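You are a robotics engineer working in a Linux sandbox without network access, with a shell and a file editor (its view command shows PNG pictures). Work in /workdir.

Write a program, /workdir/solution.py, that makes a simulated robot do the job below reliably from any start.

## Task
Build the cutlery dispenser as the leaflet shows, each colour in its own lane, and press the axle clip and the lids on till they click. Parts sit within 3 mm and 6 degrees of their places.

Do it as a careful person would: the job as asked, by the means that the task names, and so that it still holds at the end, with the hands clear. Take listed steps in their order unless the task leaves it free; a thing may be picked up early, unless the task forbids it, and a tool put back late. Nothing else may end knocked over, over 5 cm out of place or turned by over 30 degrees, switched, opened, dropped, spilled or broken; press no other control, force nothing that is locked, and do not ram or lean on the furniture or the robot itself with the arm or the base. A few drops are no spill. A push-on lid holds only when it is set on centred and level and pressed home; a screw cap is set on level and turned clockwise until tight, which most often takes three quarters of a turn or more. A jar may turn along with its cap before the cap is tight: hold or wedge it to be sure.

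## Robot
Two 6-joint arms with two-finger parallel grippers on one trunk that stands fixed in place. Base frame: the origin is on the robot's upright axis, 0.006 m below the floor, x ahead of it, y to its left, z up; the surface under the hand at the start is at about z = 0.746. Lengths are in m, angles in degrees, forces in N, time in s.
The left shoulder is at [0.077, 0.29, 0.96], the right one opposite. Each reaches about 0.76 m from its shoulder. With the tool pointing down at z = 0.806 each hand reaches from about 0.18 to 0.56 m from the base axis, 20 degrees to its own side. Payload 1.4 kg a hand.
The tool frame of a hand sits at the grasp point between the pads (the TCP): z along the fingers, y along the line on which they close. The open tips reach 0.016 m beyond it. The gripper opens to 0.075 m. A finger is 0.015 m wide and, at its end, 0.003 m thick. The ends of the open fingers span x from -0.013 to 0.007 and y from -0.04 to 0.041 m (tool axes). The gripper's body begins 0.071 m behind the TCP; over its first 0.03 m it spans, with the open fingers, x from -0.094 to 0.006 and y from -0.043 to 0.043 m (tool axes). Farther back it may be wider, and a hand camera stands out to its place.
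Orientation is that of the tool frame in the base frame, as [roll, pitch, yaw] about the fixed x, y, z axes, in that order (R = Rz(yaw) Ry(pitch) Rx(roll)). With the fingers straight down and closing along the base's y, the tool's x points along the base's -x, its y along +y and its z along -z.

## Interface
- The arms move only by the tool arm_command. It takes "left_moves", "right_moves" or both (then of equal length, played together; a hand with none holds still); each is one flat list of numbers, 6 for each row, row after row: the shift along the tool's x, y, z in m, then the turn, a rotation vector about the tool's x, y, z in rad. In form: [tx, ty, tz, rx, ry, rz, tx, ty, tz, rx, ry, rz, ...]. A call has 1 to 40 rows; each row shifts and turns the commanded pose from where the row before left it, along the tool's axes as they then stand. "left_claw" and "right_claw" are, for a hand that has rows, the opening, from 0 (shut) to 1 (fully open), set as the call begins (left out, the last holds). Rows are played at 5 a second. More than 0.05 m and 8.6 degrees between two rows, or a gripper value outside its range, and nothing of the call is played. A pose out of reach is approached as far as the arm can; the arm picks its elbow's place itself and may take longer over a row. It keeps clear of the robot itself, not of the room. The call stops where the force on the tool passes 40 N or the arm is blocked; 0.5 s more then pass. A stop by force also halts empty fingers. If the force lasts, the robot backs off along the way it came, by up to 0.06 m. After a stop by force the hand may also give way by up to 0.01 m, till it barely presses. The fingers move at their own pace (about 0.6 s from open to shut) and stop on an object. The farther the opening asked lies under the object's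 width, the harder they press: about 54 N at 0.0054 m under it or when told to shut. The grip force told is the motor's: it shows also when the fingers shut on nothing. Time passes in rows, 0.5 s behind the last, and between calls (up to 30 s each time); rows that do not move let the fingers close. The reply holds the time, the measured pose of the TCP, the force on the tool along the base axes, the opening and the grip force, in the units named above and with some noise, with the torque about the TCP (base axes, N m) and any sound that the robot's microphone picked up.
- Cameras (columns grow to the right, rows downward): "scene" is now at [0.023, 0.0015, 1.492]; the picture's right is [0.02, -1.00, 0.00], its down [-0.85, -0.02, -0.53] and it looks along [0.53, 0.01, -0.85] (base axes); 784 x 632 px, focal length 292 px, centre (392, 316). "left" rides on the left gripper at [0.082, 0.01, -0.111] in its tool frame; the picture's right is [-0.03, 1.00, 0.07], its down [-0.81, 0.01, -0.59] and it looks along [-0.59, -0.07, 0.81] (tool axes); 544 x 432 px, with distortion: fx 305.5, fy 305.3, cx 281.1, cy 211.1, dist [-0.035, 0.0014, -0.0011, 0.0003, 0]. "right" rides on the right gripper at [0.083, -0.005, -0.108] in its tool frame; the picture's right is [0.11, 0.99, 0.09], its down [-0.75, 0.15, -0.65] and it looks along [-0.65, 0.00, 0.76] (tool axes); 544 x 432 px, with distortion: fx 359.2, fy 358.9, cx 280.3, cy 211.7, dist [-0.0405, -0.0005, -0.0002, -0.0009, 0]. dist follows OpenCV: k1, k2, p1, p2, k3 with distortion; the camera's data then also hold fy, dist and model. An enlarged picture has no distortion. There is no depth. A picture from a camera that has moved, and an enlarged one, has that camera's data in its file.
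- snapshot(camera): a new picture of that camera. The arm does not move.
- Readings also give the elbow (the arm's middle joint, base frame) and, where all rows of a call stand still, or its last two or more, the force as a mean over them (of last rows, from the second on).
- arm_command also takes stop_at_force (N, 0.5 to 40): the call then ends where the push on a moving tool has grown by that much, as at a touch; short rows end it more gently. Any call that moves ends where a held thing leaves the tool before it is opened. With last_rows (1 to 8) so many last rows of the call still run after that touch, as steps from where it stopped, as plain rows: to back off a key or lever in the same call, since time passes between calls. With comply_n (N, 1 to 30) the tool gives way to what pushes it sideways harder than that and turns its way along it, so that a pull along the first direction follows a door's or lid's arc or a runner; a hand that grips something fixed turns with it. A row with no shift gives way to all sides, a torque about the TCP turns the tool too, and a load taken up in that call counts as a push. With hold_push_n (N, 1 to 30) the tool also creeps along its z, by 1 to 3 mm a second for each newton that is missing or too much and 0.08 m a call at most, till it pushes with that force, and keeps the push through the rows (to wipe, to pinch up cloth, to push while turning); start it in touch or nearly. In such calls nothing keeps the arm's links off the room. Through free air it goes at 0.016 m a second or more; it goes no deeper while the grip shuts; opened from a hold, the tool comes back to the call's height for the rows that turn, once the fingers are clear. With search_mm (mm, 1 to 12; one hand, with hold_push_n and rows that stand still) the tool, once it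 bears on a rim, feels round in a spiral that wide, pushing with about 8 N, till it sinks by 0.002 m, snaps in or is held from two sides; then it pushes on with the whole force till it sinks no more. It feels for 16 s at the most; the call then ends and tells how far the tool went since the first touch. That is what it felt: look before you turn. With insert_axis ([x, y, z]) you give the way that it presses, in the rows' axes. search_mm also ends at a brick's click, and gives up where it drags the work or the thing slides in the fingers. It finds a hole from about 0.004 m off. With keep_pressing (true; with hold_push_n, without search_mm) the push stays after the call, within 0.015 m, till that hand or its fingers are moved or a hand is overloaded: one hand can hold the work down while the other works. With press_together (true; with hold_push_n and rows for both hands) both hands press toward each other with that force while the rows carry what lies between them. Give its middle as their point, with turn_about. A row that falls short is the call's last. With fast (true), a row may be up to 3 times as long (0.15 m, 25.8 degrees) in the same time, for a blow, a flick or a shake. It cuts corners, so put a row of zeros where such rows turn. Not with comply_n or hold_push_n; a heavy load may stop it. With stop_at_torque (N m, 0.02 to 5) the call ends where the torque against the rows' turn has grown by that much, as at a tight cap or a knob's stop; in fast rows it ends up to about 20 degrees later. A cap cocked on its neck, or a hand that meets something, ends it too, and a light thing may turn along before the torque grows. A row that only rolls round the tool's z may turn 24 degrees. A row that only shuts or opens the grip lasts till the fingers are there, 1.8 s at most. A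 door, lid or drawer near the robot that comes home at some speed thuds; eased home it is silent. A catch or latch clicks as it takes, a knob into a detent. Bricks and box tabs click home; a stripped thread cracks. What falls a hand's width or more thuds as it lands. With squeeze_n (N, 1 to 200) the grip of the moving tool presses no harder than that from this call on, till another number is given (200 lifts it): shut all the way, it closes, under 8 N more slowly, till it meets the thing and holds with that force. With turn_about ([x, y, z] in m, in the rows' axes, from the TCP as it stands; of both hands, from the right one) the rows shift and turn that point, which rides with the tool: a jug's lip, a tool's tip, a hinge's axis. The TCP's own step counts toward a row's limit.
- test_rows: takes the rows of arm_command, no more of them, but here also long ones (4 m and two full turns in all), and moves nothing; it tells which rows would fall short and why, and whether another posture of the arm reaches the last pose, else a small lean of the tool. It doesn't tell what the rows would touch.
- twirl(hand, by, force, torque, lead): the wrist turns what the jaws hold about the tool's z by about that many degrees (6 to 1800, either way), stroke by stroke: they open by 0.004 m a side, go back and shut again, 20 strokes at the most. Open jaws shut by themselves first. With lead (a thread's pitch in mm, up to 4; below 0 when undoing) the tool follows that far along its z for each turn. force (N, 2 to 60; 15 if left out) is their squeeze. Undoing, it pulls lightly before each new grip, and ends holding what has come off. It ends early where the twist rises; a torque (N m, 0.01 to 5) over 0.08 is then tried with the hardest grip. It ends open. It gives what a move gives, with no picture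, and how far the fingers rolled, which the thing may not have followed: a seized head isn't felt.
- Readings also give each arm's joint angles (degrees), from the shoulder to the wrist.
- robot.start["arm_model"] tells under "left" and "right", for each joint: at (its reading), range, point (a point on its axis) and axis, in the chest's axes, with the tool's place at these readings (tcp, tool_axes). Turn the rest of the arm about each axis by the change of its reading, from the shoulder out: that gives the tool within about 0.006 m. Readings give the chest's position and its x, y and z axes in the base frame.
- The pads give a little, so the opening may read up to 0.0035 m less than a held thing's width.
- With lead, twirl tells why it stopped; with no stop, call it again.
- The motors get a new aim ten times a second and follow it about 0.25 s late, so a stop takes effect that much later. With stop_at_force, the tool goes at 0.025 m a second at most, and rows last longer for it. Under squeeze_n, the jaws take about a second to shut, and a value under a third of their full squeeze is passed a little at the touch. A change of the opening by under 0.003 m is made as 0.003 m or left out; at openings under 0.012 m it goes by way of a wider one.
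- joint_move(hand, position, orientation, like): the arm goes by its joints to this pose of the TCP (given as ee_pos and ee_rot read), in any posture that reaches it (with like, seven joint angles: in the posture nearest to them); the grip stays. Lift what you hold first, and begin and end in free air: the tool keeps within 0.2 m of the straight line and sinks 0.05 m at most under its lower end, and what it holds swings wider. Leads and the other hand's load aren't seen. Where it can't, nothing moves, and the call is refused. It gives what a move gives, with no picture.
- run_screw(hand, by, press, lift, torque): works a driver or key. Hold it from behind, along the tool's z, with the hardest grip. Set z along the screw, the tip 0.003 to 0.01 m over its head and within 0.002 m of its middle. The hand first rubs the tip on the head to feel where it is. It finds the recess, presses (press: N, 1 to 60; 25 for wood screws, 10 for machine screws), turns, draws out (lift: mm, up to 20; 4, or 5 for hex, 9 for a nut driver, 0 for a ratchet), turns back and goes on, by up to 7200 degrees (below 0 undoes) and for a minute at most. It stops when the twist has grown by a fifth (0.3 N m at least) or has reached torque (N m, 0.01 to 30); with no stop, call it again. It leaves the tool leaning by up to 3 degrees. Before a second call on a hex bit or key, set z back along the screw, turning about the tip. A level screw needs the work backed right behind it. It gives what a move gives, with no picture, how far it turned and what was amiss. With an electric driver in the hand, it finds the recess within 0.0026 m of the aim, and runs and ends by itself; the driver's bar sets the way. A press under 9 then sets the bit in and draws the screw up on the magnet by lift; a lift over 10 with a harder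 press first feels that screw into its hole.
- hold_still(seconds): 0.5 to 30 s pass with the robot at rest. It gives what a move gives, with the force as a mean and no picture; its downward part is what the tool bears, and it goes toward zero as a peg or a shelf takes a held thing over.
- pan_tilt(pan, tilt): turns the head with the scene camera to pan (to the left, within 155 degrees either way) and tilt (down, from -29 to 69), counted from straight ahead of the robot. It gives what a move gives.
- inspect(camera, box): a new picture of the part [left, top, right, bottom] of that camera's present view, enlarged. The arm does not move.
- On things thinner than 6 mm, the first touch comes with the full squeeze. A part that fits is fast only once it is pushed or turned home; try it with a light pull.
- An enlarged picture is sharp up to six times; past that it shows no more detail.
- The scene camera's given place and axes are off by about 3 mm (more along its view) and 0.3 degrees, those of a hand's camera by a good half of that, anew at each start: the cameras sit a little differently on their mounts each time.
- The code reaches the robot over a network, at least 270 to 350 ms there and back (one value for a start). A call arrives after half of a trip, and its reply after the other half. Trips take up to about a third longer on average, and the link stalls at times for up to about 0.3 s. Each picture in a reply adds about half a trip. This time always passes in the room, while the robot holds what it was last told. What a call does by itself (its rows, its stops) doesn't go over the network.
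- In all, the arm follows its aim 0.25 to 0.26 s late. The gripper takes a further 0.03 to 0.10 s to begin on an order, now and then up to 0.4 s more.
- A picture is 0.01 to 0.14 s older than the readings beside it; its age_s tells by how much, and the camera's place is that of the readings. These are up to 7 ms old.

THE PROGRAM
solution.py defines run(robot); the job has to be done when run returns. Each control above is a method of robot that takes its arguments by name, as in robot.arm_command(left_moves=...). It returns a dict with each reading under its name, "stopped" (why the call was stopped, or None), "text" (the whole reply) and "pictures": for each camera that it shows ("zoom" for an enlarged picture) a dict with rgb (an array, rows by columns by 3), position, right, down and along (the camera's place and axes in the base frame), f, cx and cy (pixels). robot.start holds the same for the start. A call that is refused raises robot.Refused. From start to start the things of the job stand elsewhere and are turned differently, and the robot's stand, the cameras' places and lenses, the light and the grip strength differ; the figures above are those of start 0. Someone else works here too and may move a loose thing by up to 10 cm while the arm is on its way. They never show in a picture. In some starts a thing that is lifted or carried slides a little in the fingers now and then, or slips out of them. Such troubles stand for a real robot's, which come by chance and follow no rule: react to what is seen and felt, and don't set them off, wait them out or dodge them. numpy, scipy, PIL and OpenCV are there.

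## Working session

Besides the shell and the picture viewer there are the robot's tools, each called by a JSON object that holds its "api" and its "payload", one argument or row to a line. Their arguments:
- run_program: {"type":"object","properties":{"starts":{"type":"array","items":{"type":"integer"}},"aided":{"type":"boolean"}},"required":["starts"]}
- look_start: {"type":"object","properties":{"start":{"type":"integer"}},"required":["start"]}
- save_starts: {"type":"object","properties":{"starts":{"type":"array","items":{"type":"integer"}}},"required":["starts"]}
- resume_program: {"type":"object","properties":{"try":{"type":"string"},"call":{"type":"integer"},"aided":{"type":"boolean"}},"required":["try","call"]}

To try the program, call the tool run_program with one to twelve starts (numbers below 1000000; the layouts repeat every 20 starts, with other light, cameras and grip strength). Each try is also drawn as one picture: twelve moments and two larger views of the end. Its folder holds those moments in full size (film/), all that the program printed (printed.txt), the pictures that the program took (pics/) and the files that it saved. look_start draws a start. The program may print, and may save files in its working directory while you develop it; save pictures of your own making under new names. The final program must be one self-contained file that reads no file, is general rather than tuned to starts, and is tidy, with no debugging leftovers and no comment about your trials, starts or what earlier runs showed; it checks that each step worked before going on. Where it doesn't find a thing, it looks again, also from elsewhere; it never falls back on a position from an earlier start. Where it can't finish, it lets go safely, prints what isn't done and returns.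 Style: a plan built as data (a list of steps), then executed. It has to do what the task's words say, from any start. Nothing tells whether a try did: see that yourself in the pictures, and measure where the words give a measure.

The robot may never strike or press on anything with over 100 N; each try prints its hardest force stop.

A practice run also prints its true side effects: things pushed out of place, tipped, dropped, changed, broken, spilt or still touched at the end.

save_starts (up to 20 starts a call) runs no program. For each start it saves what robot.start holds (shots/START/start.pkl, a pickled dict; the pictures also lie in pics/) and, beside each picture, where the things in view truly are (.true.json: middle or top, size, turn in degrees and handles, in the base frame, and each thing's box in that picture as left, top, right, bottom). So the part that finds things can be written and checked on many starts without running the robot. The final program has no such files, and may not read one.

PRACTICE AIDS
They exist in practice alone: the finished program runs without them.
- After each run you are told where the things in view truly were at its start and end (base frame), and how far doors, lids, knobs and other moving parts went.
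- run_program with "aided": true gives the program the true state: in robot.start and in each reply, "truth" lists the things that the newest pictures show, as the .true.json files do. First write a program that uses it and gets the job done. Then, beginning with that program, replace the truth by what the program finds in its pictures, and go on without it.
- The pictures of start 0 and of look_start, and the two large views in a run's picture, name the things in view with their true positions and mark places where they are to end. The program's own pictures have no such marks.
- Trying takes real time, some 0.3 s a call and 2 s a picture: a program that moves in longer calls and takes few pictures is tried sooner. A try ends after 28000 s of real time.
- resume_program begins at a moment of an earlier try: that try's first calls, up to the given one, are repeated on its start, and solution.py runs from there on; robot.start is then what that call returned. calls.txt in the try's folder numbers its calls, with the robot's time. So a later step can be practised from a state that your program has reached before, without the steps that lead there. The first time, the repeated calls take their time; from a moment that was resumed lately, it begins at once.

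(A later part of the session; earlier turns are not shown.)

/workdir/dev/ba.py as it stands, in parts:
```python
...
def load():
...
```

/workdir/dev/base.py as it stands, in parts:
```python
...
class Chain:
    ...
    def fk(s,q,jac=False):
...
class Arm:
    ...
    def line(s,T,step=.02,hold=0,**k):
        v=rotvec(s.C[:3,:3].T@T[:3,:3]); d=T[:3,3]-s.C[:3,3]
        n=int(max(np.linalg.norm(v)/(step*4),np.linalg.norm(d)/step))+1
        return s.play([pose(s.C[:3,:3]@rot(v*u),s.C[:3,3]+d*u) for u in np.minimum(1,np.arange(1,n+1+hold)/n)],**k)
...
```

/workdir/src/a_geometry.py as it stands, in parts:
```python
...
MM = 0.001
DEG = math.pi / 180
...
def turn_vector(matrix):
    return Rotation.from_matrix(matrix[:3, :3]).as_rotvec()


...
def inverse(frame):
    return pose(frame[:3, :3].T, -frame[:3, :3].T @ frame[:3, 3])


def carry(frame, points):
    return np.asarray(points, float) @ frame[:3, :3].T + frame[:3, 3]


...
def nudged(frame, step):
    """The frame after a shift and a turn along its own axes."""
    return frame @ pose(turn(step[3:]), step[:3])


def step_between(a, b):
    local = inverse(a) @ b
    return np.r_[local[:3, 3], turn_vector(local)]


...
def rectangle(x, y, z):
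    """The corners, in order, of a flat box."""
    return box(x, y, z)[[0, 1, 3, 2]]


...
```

```bash
cd /workdir && cat dev/ba2.py dev/e3.py dev/F.json dev/t2.py dev/mont.py; python3 -c "
import pickle
s=pickle.load(open('shots/0/start.pkl','rb'))
print(s.keys()); print(s['arm_model'])"
```

```text
from ba import *
S=load()
if os.path.exists('ba.pkl'):
    old,Pold=pickle.load(open('ba.pkl','rb'))
    for st,o in zip(S,old):
        st['B']=o['B']
        for g,h in zip(st['V'],o['V']): g.update(h)
    P={k:{n:Pold[k].get(n,v) for n,v in p.items()} for k,p in P0.items()}
else:
    for st,V in zip(S,pickle.load(open('pnp.pkl','rb'))):
        for g,h in zip(st['V'],V): g.update(h)
    P={k:dict(p) for k,p in P0.items()}
for a in sys.argv[2:]:
    k,n,v=a.split('.',2); P[k][n]=float(v)
off={};n=0
for k,p in P.items(): off[k]=np.arange(n,n+len(p)); n+=len(p)
ns=n
for st in S:
    for b in list(st['B'].values())+st['V']: b['ix']=np.arange(n,n+6); n+=6
fixed={('stand','back'),('stand','top'),('lever','w'),('magazine','l'),('lid','l'),('tray','l'),('axle','t1'),('clip','w'),('clip','h')}
fixed={('stand','pitch'),('clip','h'),('axle','r'),('axle','gr'),('axle','tr'),('tray','h'),('lid','b'),('axle','k')}
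for spread in eval(sys.argv[1]):
    P['lever']['z1']=min(P['lever']['z1'],P['lever']['r']-P['lever']['c']+3)
    SH=build(P,True); H=np.zeros((n,n)); b=np.zeros(n); tot=[]
    for k in P:
        for i,m in zip(off[k],P[k]): H[i,i]=1e4 if (k,m) in fixed else .5
    for st in S:
        for nm,o in st['B'].items(): H[o['ix'],o['ix']]+=1/np.r_[[.002]*3,[.02]*3]**2*(1e6 if 'stand' in nm else 1)
        for g in st['V']:
            H[g['ix'],g['ix']]+=1/np.r_[[.004]*3,[.02]*3]**2
            v=View(g['cam'],g['pic']); O=outlines(v,g['eye'],st['B'],st['s'],SH,handmask(g,g['eye']))
            for nm,o in O.items():
                B=st['B'][nm]; k=B['kind']; sp=spread*MM/o.pixel_size
                o.find_edges(int(min(25,4+2*np.median(sp)))); t,c=o.match(0,sp); tot.append(o.match(0,0)[1].mean()); c=c/np.hypot(o.blur(),sp)**2*.1
                J=np.hstack([np.einsum('ni,nik->nk',o.slope[:,:3]@B['T'][:3,:3]*st['s'],SH[k].D[o.chosen]),o.slope[:,:6]@twists(B['T']),-o.slope[:,:6]@twists(g['eye'])])
                ix=np.r_[off[k],B['ix'],g['ix']]; H[np.ix_(ix,ix)]+=J.T@(J*c[:,None]); b[ix]+=J.T@(c*t)
    d=np.linalg.solve(H,b)*1.2
    for k in P:
        for i,m in zip(off[k],P[k]): P[k][m]+=d[i]
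    for st in S:
        for o in st['B'].values(): o['T']=nudged(o['T'],d[o['ix']])
        for g in st['V']: g['eye']=nudged(g['eye'],d[g['ix']])
    print(spread,round(np.mean(tot),3),np.abs(d[:ns]).max().round(2),end='; ')
for k in P: print('\n',k,' '.join('%s=%.1f'%x for x in P[k].items()),end='')
print()
for st in S:
    I=inverse(st['B']['dispenser stand']['T'])
    print(round(st['s'],3),' '.join('%s %.1f'%(o['kind'][:3],(I@o['T'])[2,3]/st['s']*1000) for o in st['B'].values()))
st=S[0];SH=build(P);ims=[]
for g in st['V']:
    if g.get('extra')=='zoom':
        v=View(g['cam'],g['pic']); O=outlines(v,g['eye'],st['B'],st['s'],SH,handmask(g,g['eye']))
        for o in O.values(): o.find_edges(8)
        ims.append(draw(v,O.values()))
mont('../tmp/a.png',[ims[i] for i in (1,2,4,5,6,7,8,9,10)],3,1)
for st in S:
    for g in st['V']: g.pop('pic')
    st['start'].pop('pictures')
pickle.dump((S,P),open('ba.pkl','wb'))
def run(robot):
    A={s:Arm(robot,s) for s in ('left','right')}
    X={s:inv(A[s].T)@cam_pose(robot.start['pictures'][s]) for s in A}
    out=[]
    def snap(s):
        r=A[s].play([A[s].C]*3)
        f=robot.snapshot(camera=s)['pictures'][s]
        z=robot.inspect(camera='scene',box=[300,200,520,400])['pictures']['zoom']
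        out.append(dict(r=r,pic=f,zoom=z))
    A['left'].jmove(tool((.36,.17,.98),-80,45))
    A['right'].jmove(tool((.33,-.03,.90),0,0)); snap('left')
    A['right'].jmove(tool((.33,-.0,.90),-45,0)); snap('left')
    A['right'].jmove(tool((.36,-.0,.90),-70,0)); snap('left')
    A['right'].jmove(tool((.36,-.0,.90),-70,0),claw=0,hold=5); snap('left')
    A['right'].jmove(tool((.36,-.08,.90),90,0),claw=.6); snap('left')
    A['right'].jmove(tool((.36,-.02,.95),90,45)); snap('left')
    pickle.dump(dict(start=dict(robot.start),views=out),open('z.pkl','wb'))
{"xa": -3.9804153023281015, "xb": 5.6449411474504885, "xc": 5.930540325799606, "zc": 7.074244821257492, "xm": 5.924505786468013, "zm": -10.508311213625205, "xd": 6.679633711664348, "zb": -64.36723128232745, "xe": -78.42944744303934, "xf": -28.74794222712111, "xg": -13.574352885528487, "t0": 2.8497395726767594, "t1": 4.232900672050766, "tm": 7.4538545884177845, "tb": 28.85430036891666, "o1": 0.07490428931005083, "om": 0.828341329009795, "ob": 4.501533164174031}from shapes import *; from mont import mont
G=[]
for f in sorted(glob.glob('../runs/00[78]*/z.pkl')):
  Z=pickle.load(open(f,'rb'))
  for s in ('left','right'):
    V=[v for v in Z['views'] if v['side']==s]
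    p=dict(V[0]['pic']); p['rgb']=np.mean([v['pic']['rgb'] for v in V],0).astype('uint8')
    v=View(s,p); G.append(dict(X=inverse(read_pose(V[0]['r'],s))@v.given,views=[(v,.075)]+[(View(s,u['pic']),u['r'][s+'_gripper_width']) for u in Z['fingers'] if u['side']==s][:3]))
for i in range(20):
  r=pickle.load(open(f'../shots/{i}/start.pkl','rb'))
  for s in ('left','right'):
    if i in (3,4,14,11,6): continue
    v=View(s,r['pictures'][s]); G.append(dict(X=inverse(read_pose(r,s))@v.given,views=[(v,.075)]))
sig=np.r_[.0017,.0017,.003,[.2*DEG]*3]; rng=np.random.default_rng(0)
F=dict(F0); names=list(F); n=len(F)
for g in G: g['e']=np.zeros(6)
for it,spread in enumerate([6,5,4,3,3,2,2,1,1,0,0,0]):
    SH=build({'f+':F,'f-':F},True); N=n+6*len(G); H=np.zeros((N,N)); b=np.zeros(N); ims=[]
    H[range(n),range(n)]=1/3**2; b[:n]=[(F0[k]-F[k])/9 for k in names]
    for gi,g in enumerate(G):
        ix=np.r_[0:n,n+6*gi:n+6*gi+6]
        def get(v,w):
            eye=nudged(g['X'],g['e'])
            return eye,[Outline(v,eye,SH[k],shift(y=sg*w/2),1,'plain',lambda p:BODY.hides(eye[:3,3],p,0)|SH[k2].hides(eye[:3,3]+[0,sg*w/2,0],p+[0,sg*w/2,0],0)) for k,k2,sg in(('f+','f-',1),('f-','f+',-1))]
        if it in(0,3):
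            eye,O=get(*g['views'][0]); g['e']+=sig*search(O,[o.motion[...,:6]@(-twists(eye)*sig) for o in O],rng)
        H[ix[n:],ix[n:]]+=1/sig**2; b[ix[n:]]-=g['e']/sig**2
        for v,w in g['views']:
            eye,O=get(v,w)
            for o,k in zip(O,('f+','f-')):
                o.find_edges(4+2*spread); t,c=o.match(0,spread); c=c*(.3+.7*o.rim)/np.hypot(o.blur(),spread)**2*.1
                J=np.hstack([np.einsum('ni,nik->nk',o.slope[:,:3],SH[k].D[o.chosen]),-o.slope[:,:6]@twists(eye)])
                H[np.ix_(ix,ix)]+=J.T@(J*c[:,None]); b[ix]+=J.T@(c*t)
            if it==11 and gi<2: ims.append(draw(v,O))
            v._reaches=None
    d=np.linalg.solve(H,b)
    for k,x in zip(names,d): F[k]+=x
    for gi,g in enumerate(G): g['e']+=d[n+6*gi:n+6*gi+6]
print({k:round(float(v),1) for k,v in F.items()}); E=np.array([g['e'] for g in G]); print((E.mean(0)/sig).round(2),(E.std(0)/sig).round(2)); print((E[:10]*1000).round(1))
mont('../tmp/a.png',[ims[i] for i in (0,1,3,4,6,7)],3,1)

json.dump(F,open('F.json','w'))
import sys,cv2,numpy as np
def mont(out,files,cols=2,gamma=.7,w=None):
    I=[cv2.imread(f) if isinstance(f,str) else f for f in files]
    h0,w0=I[0].shape[:2]
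    if w: h0=int(h0*w/w0); w0=w
    I=[cv2.resize(i,(w0,h0),interpolation=cv2.INTER_AREA) for i in I]
    while len(I)%cols: I.append(I[0]*0)
    M=np.vstack([np.hstack(I[i:i+cols]) for i in range(0,len(I),cols)])
    cv2.imwrite(out,(255*(M/255.)**gamma).astype('uint8'))
if __name__=='__main__':
    mont(sys.argv[1],sys.argv[4:],int(sys.argv[2]),w=int(sys.argv[3]) or None)
dict_keys(['stopped', 'text', 'clock', 'left_ee_pos', 'left_ee_rot', 'left_contact_force', 'left_ft_torque', 'left_gripper_width', 'left_gripper_force', 'left_joint angles', 'left_elbow', 'right_ee_pos', 'right_ee_rot', 'right_contact_force', 'right_ft_torque', 'right_gripper_width', 'right_gripper_force', 'right_joint angles', 'right_elbow', 'chest position', 'chest axes', 'head pan, tilt', 'pictures', 'arm_model'])
{'left': {'at': [30.28, 13.85, 0.0, 87.45, 78.62, 89.44, 29.55], 'range': [[-148.0, 173.0], [-88.0, 118.0], [0.0, 0.0], [2.0, 175.0], [-88.0, 88.0], [2.0, 178.0], [-118.0, 118.0]], 'point': [[0.06, 0.3, -0.0409], [0.0773, 0.2899, 0.0], [0.0773, 0.2899, 0.0], [0.1318, 0.258, 0.2563], [0.3494, 0.131, 0.2672], [0.3836, 0.111, 0.1932], [0.3494, 0.1306, 0.1579]], 'axis': [[0.0, 0.0, -1.0], [0.5043, 0.8635, 0.0], [0.0, 0.0, 0.0], [0.5043, 0.8635, 0.0], [0.5043, 0.8635, 0.0], [0.8635, -0.5043, 0.0014], [0.0037, 0.0091, 1.0]], 'slides': [False, False, False, False, False, False, False], 'tcp': [0.3049, 0.13, 0.027], 'tool_axes': [[-0.9999, 0.0128, 0.0036], [0.0127, 0.9999, -0.0091], [-0.0037, -0.0091, -1.0]]}, 'right': {'at': [32.22, 17.52, 0.0, 82.89, 79.7, 89.25, 31.47], 'range': [[-148.0, 173.0], [-88.0, 118.0], [0.0, 0.0], [2.0, 175.0], [-88.0, 88.0], [2.0, 178.0], [-118.0, 118.0]], 'point': [[0.06, -0.3, -0.0409], [0.0769, -0.2893, 0.0], [0.0769, -0.2893, 0.0], [0.1442, -0.2469, 0.2517], [0.3572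, -0.1127, 0.2665], [0.3905, -0.0917, 0.1924], [0.3568, -0.1124, 0.1572]], 'axis': [[0.0, 0.0, 1.0], [-0.5332, 0.846, 0.0], [0.0, 0.0, 0.0], [-0.5332, 0.846, 0.0], [-0.5332, 0.846, 0.0], [-0.846, -0.5332, 0.002], [-0.0087, 0.01, -0.9999]], 'slides': [False, False, False, False, False, False, False], 'tcp': [0.3116, -0.1117, 0.0266], 'tool_axes': [[-0.9999, -0.0131, 0.0086], [-0.013, 0.9999, 0.0102], [-0.0087, 0.01, -0.9999]]}}
```

View /workdir/start0/pics/000_scene.png

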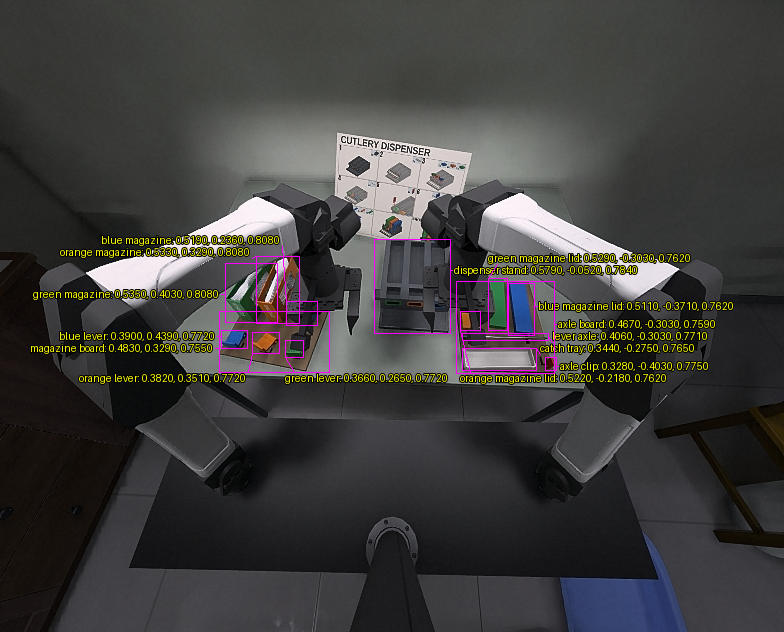

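```bash
cd /workdir && ls tmp runs runs/003_start3/pics | head -60; cd dev; python3 -c "
from shapes import *
Z=pickle.load(open('../runs/008_start4/z.pkl','rb'))
print(Z.keys()); print(Z['views'][0].keys()); print(Z['views'][0]['r']['text'])
cv2.imwrite('../tmp/b.png',np.hstack([(255*(z['rgb'][...,::-1]/255.)**.7).astype('uint8') for z in Z['zooms']])[:, :])
print([z['rgb'].shape for z in Z['zooms']],[z['f'] for z in Z['zooms']])
"; cat e2.py
```

```text
runs:
002_start3
003_start3
004_start3
005_start3
007_start3
008_start11
008_start14
008_start4
008_start6
009_start3

runs/003_start3/pics:
000_left.json
000_left.png
000_right.json
000_right.png
000_scene.json
000_scene.png
001_zoom.json
001_zoom.png
002_zoom.json
002_zoom.png
003_zoom.json
003_zoom.png
004_zoom.json
004_zoom.png
005_zoom.json
005_zoom.png
006_zoom.json
006_zoom.png
007_zoom.json
007_zoom.png
008_zoom.json
008_zoom.png
009_zoom.json
009_zoom.png
010_zoom.json
010_zoom.png
011_zoom.json
011_zoom.png
013_zoom.json
013_zoom.png
014_zoom.json
014_zoom.png

tmp:
a.png
all.png
b.png
c.png
dict_keys(['start', 'truth', 'scene', 'zooms', 'views', 'fingers'])
dict_keys(['side', 'r', 'q', 'qc', 'pic'])
def box(t,p):
    C=inv(cam_pose(p))
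    P=np.array([[a,b,c] for a in(-.5,.5) for b in (-.5,.5) for c in (-.5,.5)])*t['size']@rz(t['yaw']).T+t['centre']
    P=P@C[:3,:3].T+C[:3,3]; u=P[:,:2]/P[:,2:]*p['f']+[p['cx'],p['cy']]
    return np.r_[u.min(0),u.max(0)]
def run(robot):
    A={s:Arm(robot,s) for s in ('left','right')}
    PARK={'left':tool((.25,.47,1.0)),'right':tool((.25,-.47,1.0))}
    for s in A: A[s].jmove(PARK[s])
    r=robot.snapshot(camera='scene'); tr={t['name']:t for t in r['truth']} if isinstance(r['truth'],list) else {t['name']:t for t in r['truth']['things']}
    p=r['pictures']['scene']
    out=dict(start=dict(robot.start),truth=tr,scene=p,zooms=[],views=[])
    for names in (['dispenser stand'],['magazine board','green magazine','blue magazine','orange magazine'],['axle board','axle clip']):
        b=np.array([box(tr[n],p) for n in names])
        out['zooms'].append(robot.inspect(camera='scene',box=[float(v) for v in np.r_[b[:,:2].min(0)-6,b[:,2:].max(0)+6]])['pictures']['zoom'])
    rng=np.random.default_rng(int(p['f']*10))
    st=np.array(tr['dispenser stand']['centre'])
    for s,sg in (('left',1),('right',-1)):
        a=A[s]; X=inv(read_pose(robot.start,s))@cam_pose(robot.start['pictures'][s]); n=0
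        while n<22:
            T=tool((rng.uniform(.3,.58),sg*rng.uniform(-.1,.42),rng.uniform(.86,1.0)),rng.uniform(-95,95),rng.uniform(-10,45),rng.uniform(-15,15))
            C=T@X
            pts=[(T@np.r_[v,1])[:3] for v in ([0,0,.016],[.11,0,-.1],[-.095,0,-.07])]
            if any(q[2]<(.94 if q[1]>.05 and q[0]>.38 else .875) for q in pts): continue
            d=C[:3,:3]@[0,-.3,1]; hit=C[:3,3]+d*(.79-C[2,3])/d[2]
            if d[2]>-.3 or not(.40<hit[0]<.62 and abs(hit[1]-st[1])<.33): continue
            q,e=a.ch.ik(T,a.qc)
            if e>1e-4 or np.any(q<a.ch.lim[:,0]+.05) or np.any(q>a.ch.lim[:,1]-.05): continue
            for U in (a.C.copy(),T.copy()):
                if U[2,3]<.96:
                    U[2,3]=.96; U[0,3]-=.03; a.jmove(U,hold=0)
            r=a.jmove(T,hold=4); n+=1
            out['views'].append(dict(side=s,r={k:v for k,v in r.items() if k not in('text','truth')},q=a.q,qc=a.qc,pic=robot.snapshot(camera=s)['pictures'][s]))
        U=a.C.copy(); U[2,3]=1.0; U[0,3]-=.05; a.jmove(U,hold=0); a.jmove(PARK[s])
    out['fingers']=[]
    for w in (.66,.3,.08,0):
        for s in A:
            r=A[s].play([A[s].C]*4,claw=w)
            out['fingers'].append(dict(side=s,r={k:v for k,v in r.items() if k not in('text','truth')},pic=robot.snapshot(camera=s)['pictures'][s]))
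    pickle.dump(out,open('z.pkl','wb'))Traceback (most recent call last):
  File "<string>", line 4, in <module>
    print(Z.keys()); print(Z['views'][0].keys()); print(Z['views'][0]['r']['text'])
                                                        ~~~~~~~~~~~~~~~~~~^^^^^^^^
KeyError: 'text'
```

View /workdir/tmp/b.png

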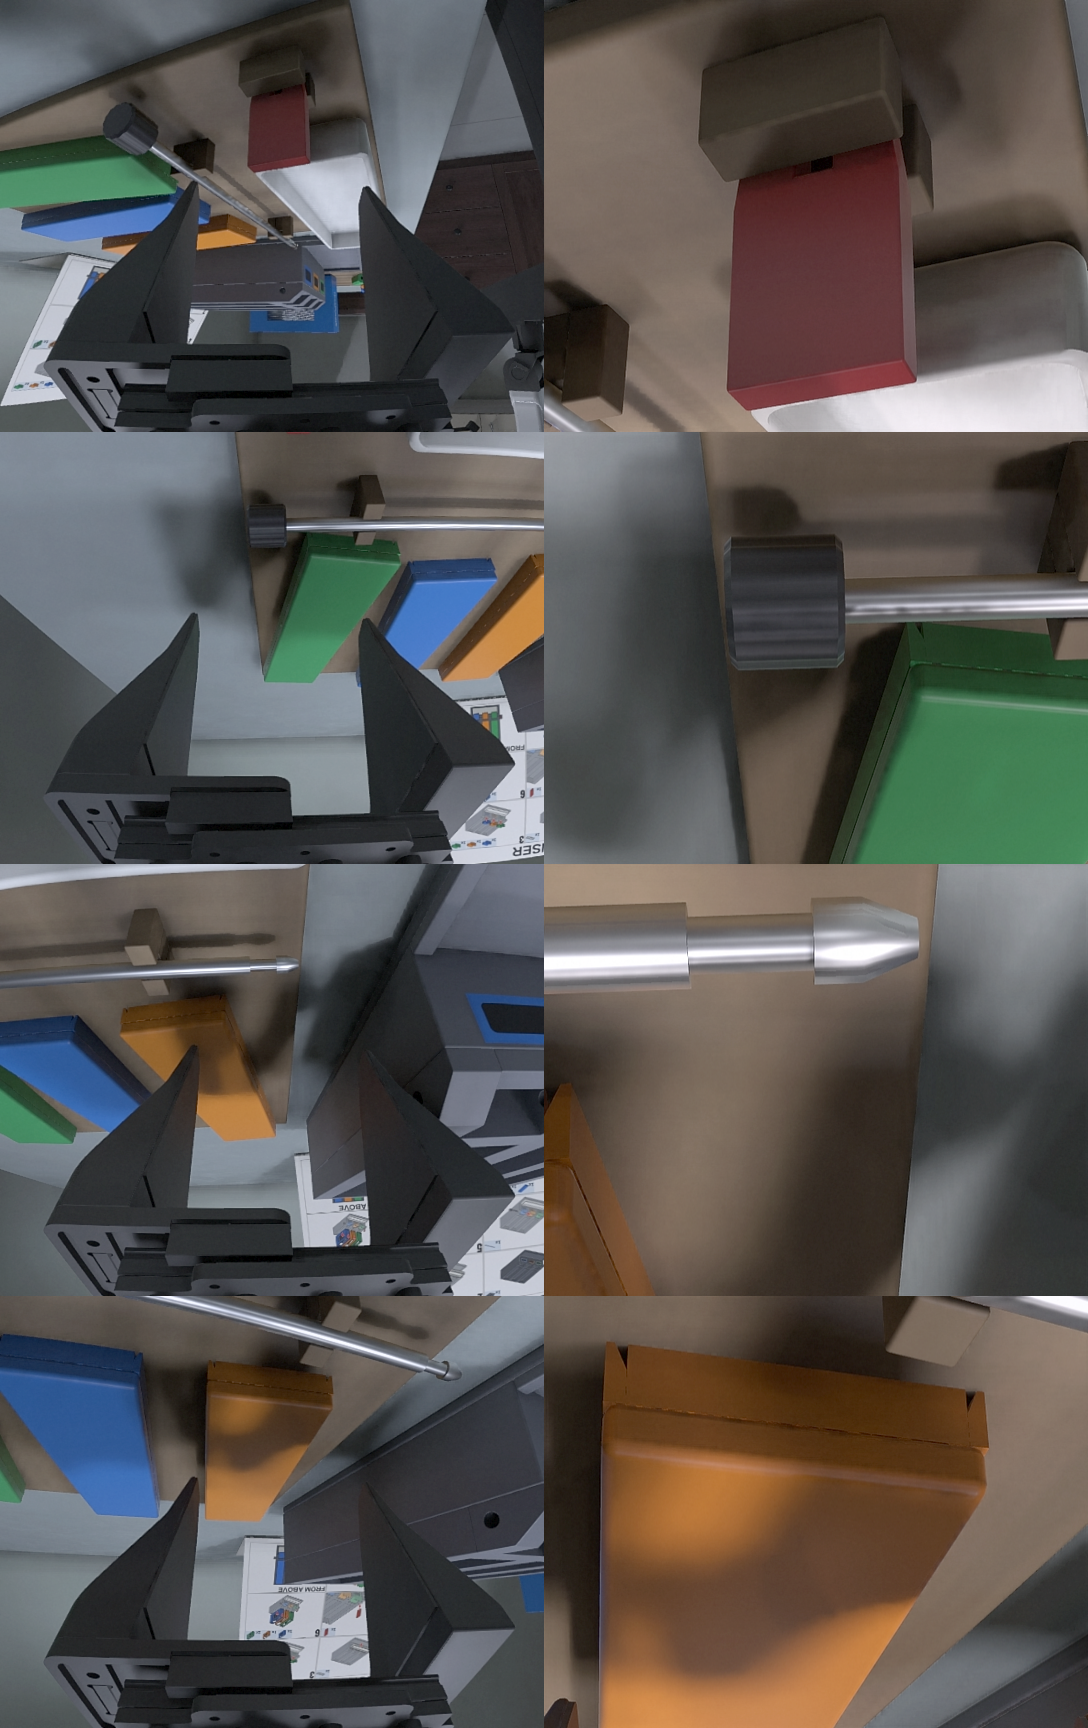

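View /workdir/tmp/a.png

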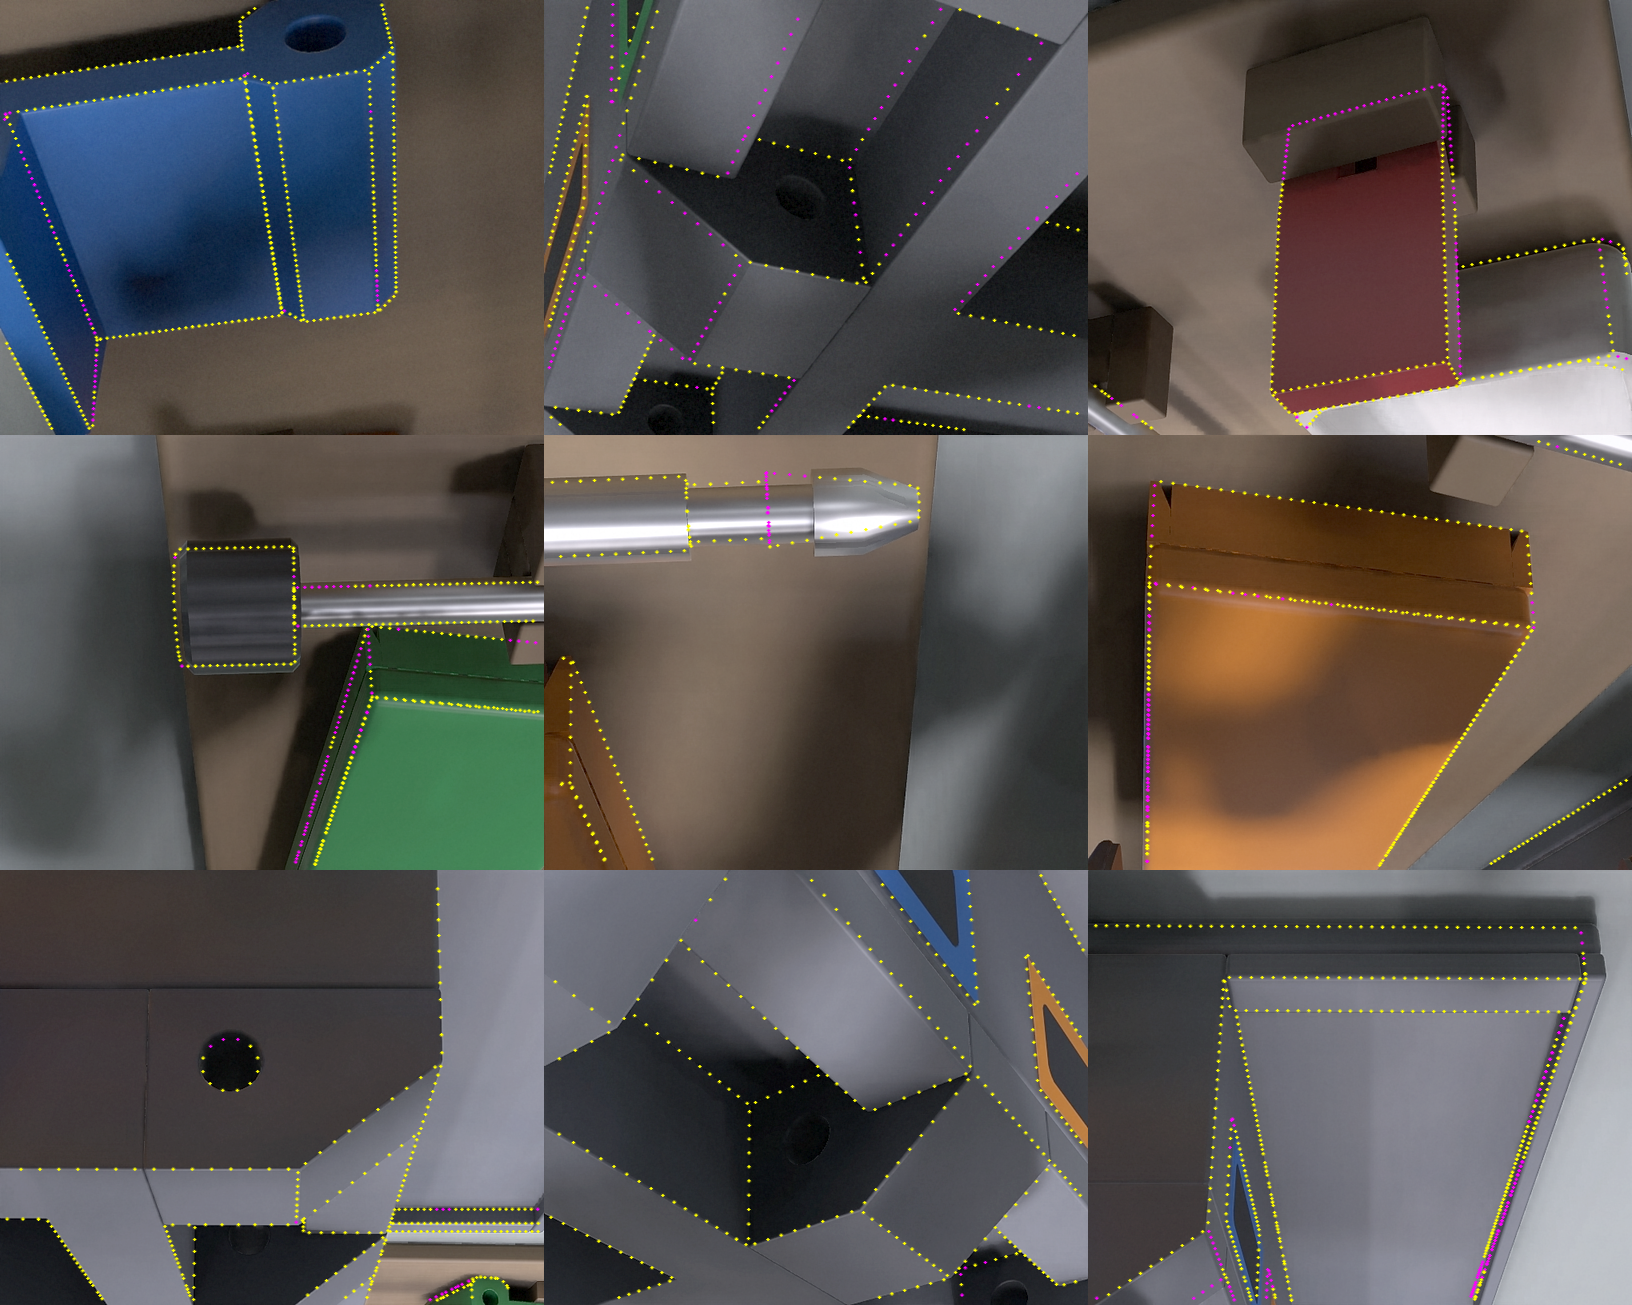

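```bash
cd /workdir/dev && sed -i "s/^fixed={('stand','pitch').*/fixed={('stand','pitch'),('clip','h'),('tray','h'),('lid','b'),('tray','wall'),('tray','ci')}|{('axle',k) for k in P['axle']}/" ba2.py && time python3 ba2.py "[.7,.4,.3]" stand.tf.-102 stand.tfi.-97.5 axle.k.-16 axle.kr.8.7 axle.g0.211 axle.g1.220 axle.t0.223.5 axle.t1.227.5 tray.wall.2.5 tray.ci.2.5 lid.b.1.0
cat > am.py <<'E'
from shapes import *
from base import Chain
S,P=pickle.load(open('ba.pkl','rb'))
from scipy.optimize import least_squares
np.set_printoptions(precision=2,suppress=True,linewidth=170)
def grav(ch,q):
    T,J,Pt=ch.fk(q,True); A=J[3:].T
    # point masses: upper arm mid, forearm mid, wrist, hand
    M=[(1,(Pt[1]+Pt[2])/2,1.4),(2,(Pt[2]+Pt[3])/2,1.0),(3,Pt[4],.45),(4,Pt[5],.4),(5,carry(T,[-.04,0,-.09]),.7)]
    t=np.zeros(6)
    for k,p,m in M:
        for j in range(k+1): t[j]+=A[j]@np.cross(p-Pt[j],[0,0,-9.81*m])
    return t
D=[]
for st in S:
  for sd in('left','right'):
    ch=Chain(st['start'],sd); V=[g for g in st['V'] if g['cam']==sd and 'qc' in g and g['score']>.6]
    D.append((ch,V,np.array([grav(ch,g['q']) for g in V])))
def fit(feat,nf,name,sig):
  allr=[];X=[]
  for ch,V,G in D:
    Fs=[feat(g,t) for g,t in zip(V,G)]
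    def res(x,raw=False):
        r=[]
        for g,f in zip(V,Fs):
            T=nudged(np.eye(4),x[12:18])@ch.fk(g['q']+x[:6]+f@x[18:]); 
            Tt=g['eye']@inverse(nudged(g['X'],x[6:12]))
            r.append(step_between(T,Tt))
        r=np.array(r)/np.r_[[MM]*3,[DEG]*3]
        if raw: return r
        return np.r_[(r/[1,1,1,.3,.3,.3]).ravel(),x[6:12]/np.r_[[.002]*3,[.2*DEG]*3],x[12:18]/np.r_[[.002]*3,.002,.002,.01],x[18:]/sig]
    x=least_squares(res,np.zeros(18+nf),x_scale=.01,loss='soft_l1').x; allr.append(res(x,True)); X.append(x)
  print(name,np.sqrt((np.vstack(allr)**2).mean(0)),1.48*np.median(np.abs(np.vstack(allr)),0))
  return np.array(X),allr
if __name__=='__main__':
  print(np.vstack([d[2] for d in D]).mean(0),np.vstack([d[2] for d in D]).std(0))
  X,_=fit(lambda g,t:np.zeros((6,0)),0,'offset',1); print(X[:,:6]/DEG)
  X,_=fit(lambda g,t:np.diag(t),6,'grav',.1); print(np.c_[X[:,:6],X[:,18:]]/DEG)
  X,_=fit(lambda g,t:np.diag(g['qc']-g['q']),6,'lag',1); print(X[:,18:])
  X,_=fit(lambda g,t:np.diag(g['q']-[0,.5,1.3,1,1.57,0]),6,'gain',.1); print(X[:,18:]*100)
E
time python3 am.py
```

```text
0.7 0.748 0.54; 0.4 0.758 0.14; 0.3 0.76 0.13; 
 stand front=-33.6 back=198.0 w=105.1 top=77.6 deck=55.9 pf=14.9 pb=192.5 pw=22.8 pitch=66.1 sw=20.6 bx=-17.2 bz=64.7 shx=-18.9 shz=64.5 hx=-9.6 hz=65.0 hr=3.4 lx0=-25.4 lx1=6.5 ly=124.0 lz0=39.4 lz1=55.1 tf=-101.5 tfi=-97.8 tw=97.0 tz0=7.2 tz1=12.2 fw=23.3 fz0=30.7 fz1=53.9 z0=-0.0
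 lever w=20.0 r=8.7 c=3.1 x0=-42.5 x1=-37.3 z0=0.2 z1=6.8 z2=25.0
 magazine l=87.7 w=21.9 h=109.4 fz=2.8 ft=2.3 wall=1.7 wx=49.7 wz0=31.5 wz1=88.1
 lid l=90.9 w=25.1 h=15.0 b=0.6 zs=10.0 fl=0.0
 tray l=95.1 w=28.9 h=22.0 c=3.2 wall=2.5 ci=2.5 t=1.1
 axle k=-16.0 kr=8.7 r=2.5 g0=211.0 g1=220.0 gr=2.0 t0=223.5 t1=227.5 tr=1.2
 clip w=10.8 t=2.9 h=42.0 zs=16.4 tb=0.9
1.082 sta 0.0 tra 8.5 lev 15.8 mag 6.2 lev 16.2 mag 6.2 lev 16.0 mag 6.5 axl 24.9 lid 8.0 lid 8.2 lid 8.1 cli 8.6
0.94 sta 0.0 tra 7.7 lev 17.5 mag 8.0 lev 17.8 mag 7.8 lev 17.9 mag 8.1 axl 25.1 lid 7.9 lid 8.1 lid 7.9 cli 7.4
1.079 sta 0.0 tra 8.3 lev 16.1 mag 6.8 lev 16.4 mag 7.0 lev 16.4 mag 7.0 axl 24.6 lid 8.1 lid 8.2 lid 7.5 cli 7.8
0.947 sta 0.0 tra 8.2 lev 16.8 mag 7.9 lev 17.1 mag 7.4 lev 17.3 mag 7.4 axl 23.6 lid 8.1 lid 8.3 lid 7.8 cli 8.0
1.03 sta 0.0 tra 7.9 lev 17.6 mag 7.9 lev 17.7 mag 8.6 lev 17.8 mag 7.6 axl 24.8 lid 8.0 lid 8.1 lid 8.3 cli 7.7
[ 0.    8.56  5.65  0.64 -0.01 -0.  ] [0.   2.28 0.29 0.32 0.19 0.  ]
offset [1.18 1.72 1.   0.29 0.22 0.15] [0.53 0.66 0.52 0.16 0.15 0.12]
[[ 4.9  -0.15  0.32 -7.06 -0.27 -0.55]
 [-0.17  0.32  0.75 -2.   -0.07  2.65]
 [-0.01  0.24  0.5   0.3   1.04  0.04]
 [ 0.16  0.2   0.8  -1.25  2.26  2.41]
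 [ 0.89  1.21 -0.28 -3.76 -1.42  4.9 ]
 [ 0.34  0.5   0.02  0.23  0.26  0.49]
 [ 2.17  0.93  0.15 -5.49  0.9  -2.61]
 [-2.46  0.75  0.43  1.38 -0.05  0.32]
 [-0.98  0.43  0.3   0.28 -1.42 -3.96]
 [-1.32  0.37 -0.16  3.44  1.26  0.55]]
grav [1.2  1.68 0.92 0.27 0.19 0.15] [0.52 0.69 0.57 0.13 0.13 0.12]
[[ 4.57 -0.72  0.97 -7.   -0.19 -0.5   0.    0.05 -0.1   0.18  0.55  0.4 ]
 [-0.17  0.21  0.17 -2.   -0.1   2.63 -0.    0.01  0.09  0.12  0.05  0.21]
 [-0.23 -0.34  1.41  0.3   1.09  0.09 -0.    0.04 -0.15  0.34  0.46  0.44]
 [ 0.05 -0.21 -0.01 -1.15  2.27  2.42 -0.    0.03  0.14  0.12  0.43  0.22]
 [ 0.25  0.46 -0.25 -3.65 -1.4   4.96 -0.    0.06  0.03  0.24  1.02  1.28]
 [ 0.28  0.49 -0.37  0.26  0.28  0.48  0.    0.    0.05  0.18  0.37 -0.8 ]
 [ 1.12  0.09  1.21 -5.42  0.88 -2.56 -0.    0.07 -0.14  0.36  1.15  1.57]
 [-2.78  0.42 -0.64  1.3   0.01  0.29  0.    0.03  0.2   0.33  0.59  0.69]
 [-0.99  0.26 -0.99  0.38 -1.4  -4.01  0.    0.02  0.2   0.15  0.19  0.68]
 [-1.48  0.21 -2.36  3.44  1.3   0.5   0.    0.02  0.39  0.1   0.35  0.13]]
lag [1.1  1.64 0.96 0.28 0.21 0.11] [0.46 0.39 0.51 0.14 0.14 0.09]
[[-0.37 -0.01 -0.04 -0.03 -0.09 -0.04]
 [-0.46  0.01 -0.01 -0.01 -0.08 -0.03]
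 [-0.53 -0.01  0.01 -0.01 -0.11 -0.06]
 [-0.41 -0.08  0.   -0.01 -0.1   0.  ]
 [-0.29  0.03  0.01 -0.   -0.14 -0.08]
 [-0.46  0.    0.    0.   -0.06 -0.04]
 [-0.45  0.03  0.    0.03 -0.17 -0.07]
 [-0.44 -0.01 -0.02 -0.03 -0.1  -0.26]
 [-0.41  0.02  0.02 -0.09 -0.1  -0.1 ]
 [-0.53 -0.09 -0.07 -0.06 -0.01 -0.09]]
gain [1.19 1.69 0.9  0.28 0.19 0.14] [0.52 0.67 0.56 0.13 0.14 0.11]
[[ 0.21  1.05  0.25 -0.15 -0.52  0.14]
 [ 0.27 -0.1  -0.4  -0.58  0.13 -0.06]
 [-0.16  0.34 -0.15 -0.37 -0.44 -0.16]
 [ 0.21  0.28 -0.26 -0.59 -0.22  0.01]
 [ 0.26  0.64 -0.35 -0.75 -0.98  0.07]
 [ 0.56  0.5   0.19 -0.26 -0.29  0.05]
 [-0.19  0.95  0.11 -0.35 -1.14 -0.08]
 [-0.01 -0.21 -0.72 -1.13 -0.44 -0.05]
 [ 0.19  0.02 -0.28 -0.65 -0.05  0.03]
 [ 0.13 -0.39 -0.71 -1.15 -0.21 -0.06]]
real	0m22.759s
user	0m21.947s
sys	0m0.662s

real	0m48.717s
user	0m48.250s
sys	0m0.056s
```

```bash
cd /workdir/dev && cat > am2.py <<'E'
from am import *
X,R=fit(lambda g,t:np.diag(np.tanh((g['qc']-g['q'])/(.1*DEG))),6,'sign',.01); print(X[:,18:]/DEG); print(np.c_[X[:,6:9]/MM,X[:,9:12]/DEG,X[:,12:15]/MM,X[:,15:18]/DEG])
rows=[]
for (ch,V,G),x in zip(D,X):
    for g,t in zip(V,G):
        Tt=inverse(nudged(np.eye(4),x[12:18]))@g['eye']@inverse(nudged(g['X'],x[6:12]))
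        T,J,_=ch.fk(g['q']+x[:6],True); W=np.r_[[1/.0004]*3,[1/.0015]*3]
        e=np.r_[Tt[:3,3]-T[:3,3],turn_vector(Tt[:3,:3]@T[:3,:3].T)]
        d=np.linalg.solve((J.T*W**2)@J+np.eye(6)/.01**2,J.T@(W**2*e))
        rows.append((d/DEG,(g['qc']-g['q'])/DEG,t))
rows=np.array(rows)
im=np.full((600,1500,3),255,np.uint8)
for j in range(6):
  for k in (1,2):
    x=rows[:,k,j]; m=np.abs(x).max()+1e-9
    ox,oy=125+250*j,150+300*(k-1)
    cv2.rectangle(im,(ox-120,oy-140),(ox+120,oy+140),(0,0,0)); cv2.line(im,(ox-120,oy),(ox+120,oy),(180,)*3); cv2.line(im,(ox,oy-140),(ox,oy+140),(180,)*3)
    cv2.putText(im,'J%d %s %.2f'%(j+1,['','lag','grav'][k],m),(ox-110,oy-120),0,.5,(0,0,0))
    for a,b in zip(x,rows[:,0,j]): cv2.circle(im,(int(ox+a/m*118),int(oy-np.clip(b,-.7,.7)*200)),2,(200,0,0),-1)
cv2.imwrite('../tmp/b.png',im)
E
python3 am2.py
```

```text
sign [1.1  1.63 0.95 0.28 0.21 0.11] [0.47 0.4  0.53 0.14 0.14 0.07]
[[-0.17  0.   -0.02 -0.01 -0.08 -0.03]
 [-0.13  0.01 -0.    0.01 -0.05 -0.02]
 [-0.15 -0.01  0.02  0.01 -0.08 -0.04]
 [-0.15 -0.12 -0.   -0.01 -0.04 -0.  ]
 [-0.09  0.03  0.    0.01 -0.09 -0.06]
 [-0.15  0.    0.    0.01 -0.04 -0.02]
 [-0.15  0.04 -0.    0.02 -0.1  -0.05]
 [-0.16 -0.01 -0.   -0.01 -0.05 -0.15]
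 [-0.14  0.    0.   -0.05 -0.06 -0.06]
 [-0.17 -0.12 -0.03 -0.02 -0.02 -0.05]]
[[ 2.65 -0.02 -1.07  0.05 -0.11 -0.16 -2.24 -2.91  0.03  0.1  -0.19  4.88]
 [-0.92  0.1  -0.32 -0.04 -0.16 -0.07  1.82 -6.93 -0.16 -0.09 -0.55  0.55]
 [ 0.53  1.09 -1.04  0.02  0.   -0.02  2.44  3.94 -0.74  0.07 -0.31 -0.96]
 [ 0.91  0.32 -1.88 -0.28 -0.05 -0.07  0.52  0.39 -0.75 -0.15 -0.4   0.27]
 [ 0.61  0.89 -5.44  0.09  0.21  0.09 -0.98  4.09  0.17  0.09 -0.92  1.36]
 [-1.38 -0.46 -3.33  0.05  0.05  0.09  1.73 -5.98 -0.65 -0.08 -0.17  0.53]
 [ 1.28  0.45 -0.99 -0.05  0.06  0.01 -1.37  0.74 -0.85  0.47 -0.79  1.98]
 [-0.6   1.19 -1.09  0.02  0.08  0.08  4.5  -6.01 -2.27 -0.16 -0.74  2.54]
 [-0.68 -0.55 -0.79 -0.06 -0.1  -0.06  2.02  4.24 -1.43  0.22 -0.25 -0.69]
 [ 0.82  0.91  1.93  0.03 -0.08 -0.09  2.94 -3.32 -3.61 -0.21 -0.05  1.6 ]]
```

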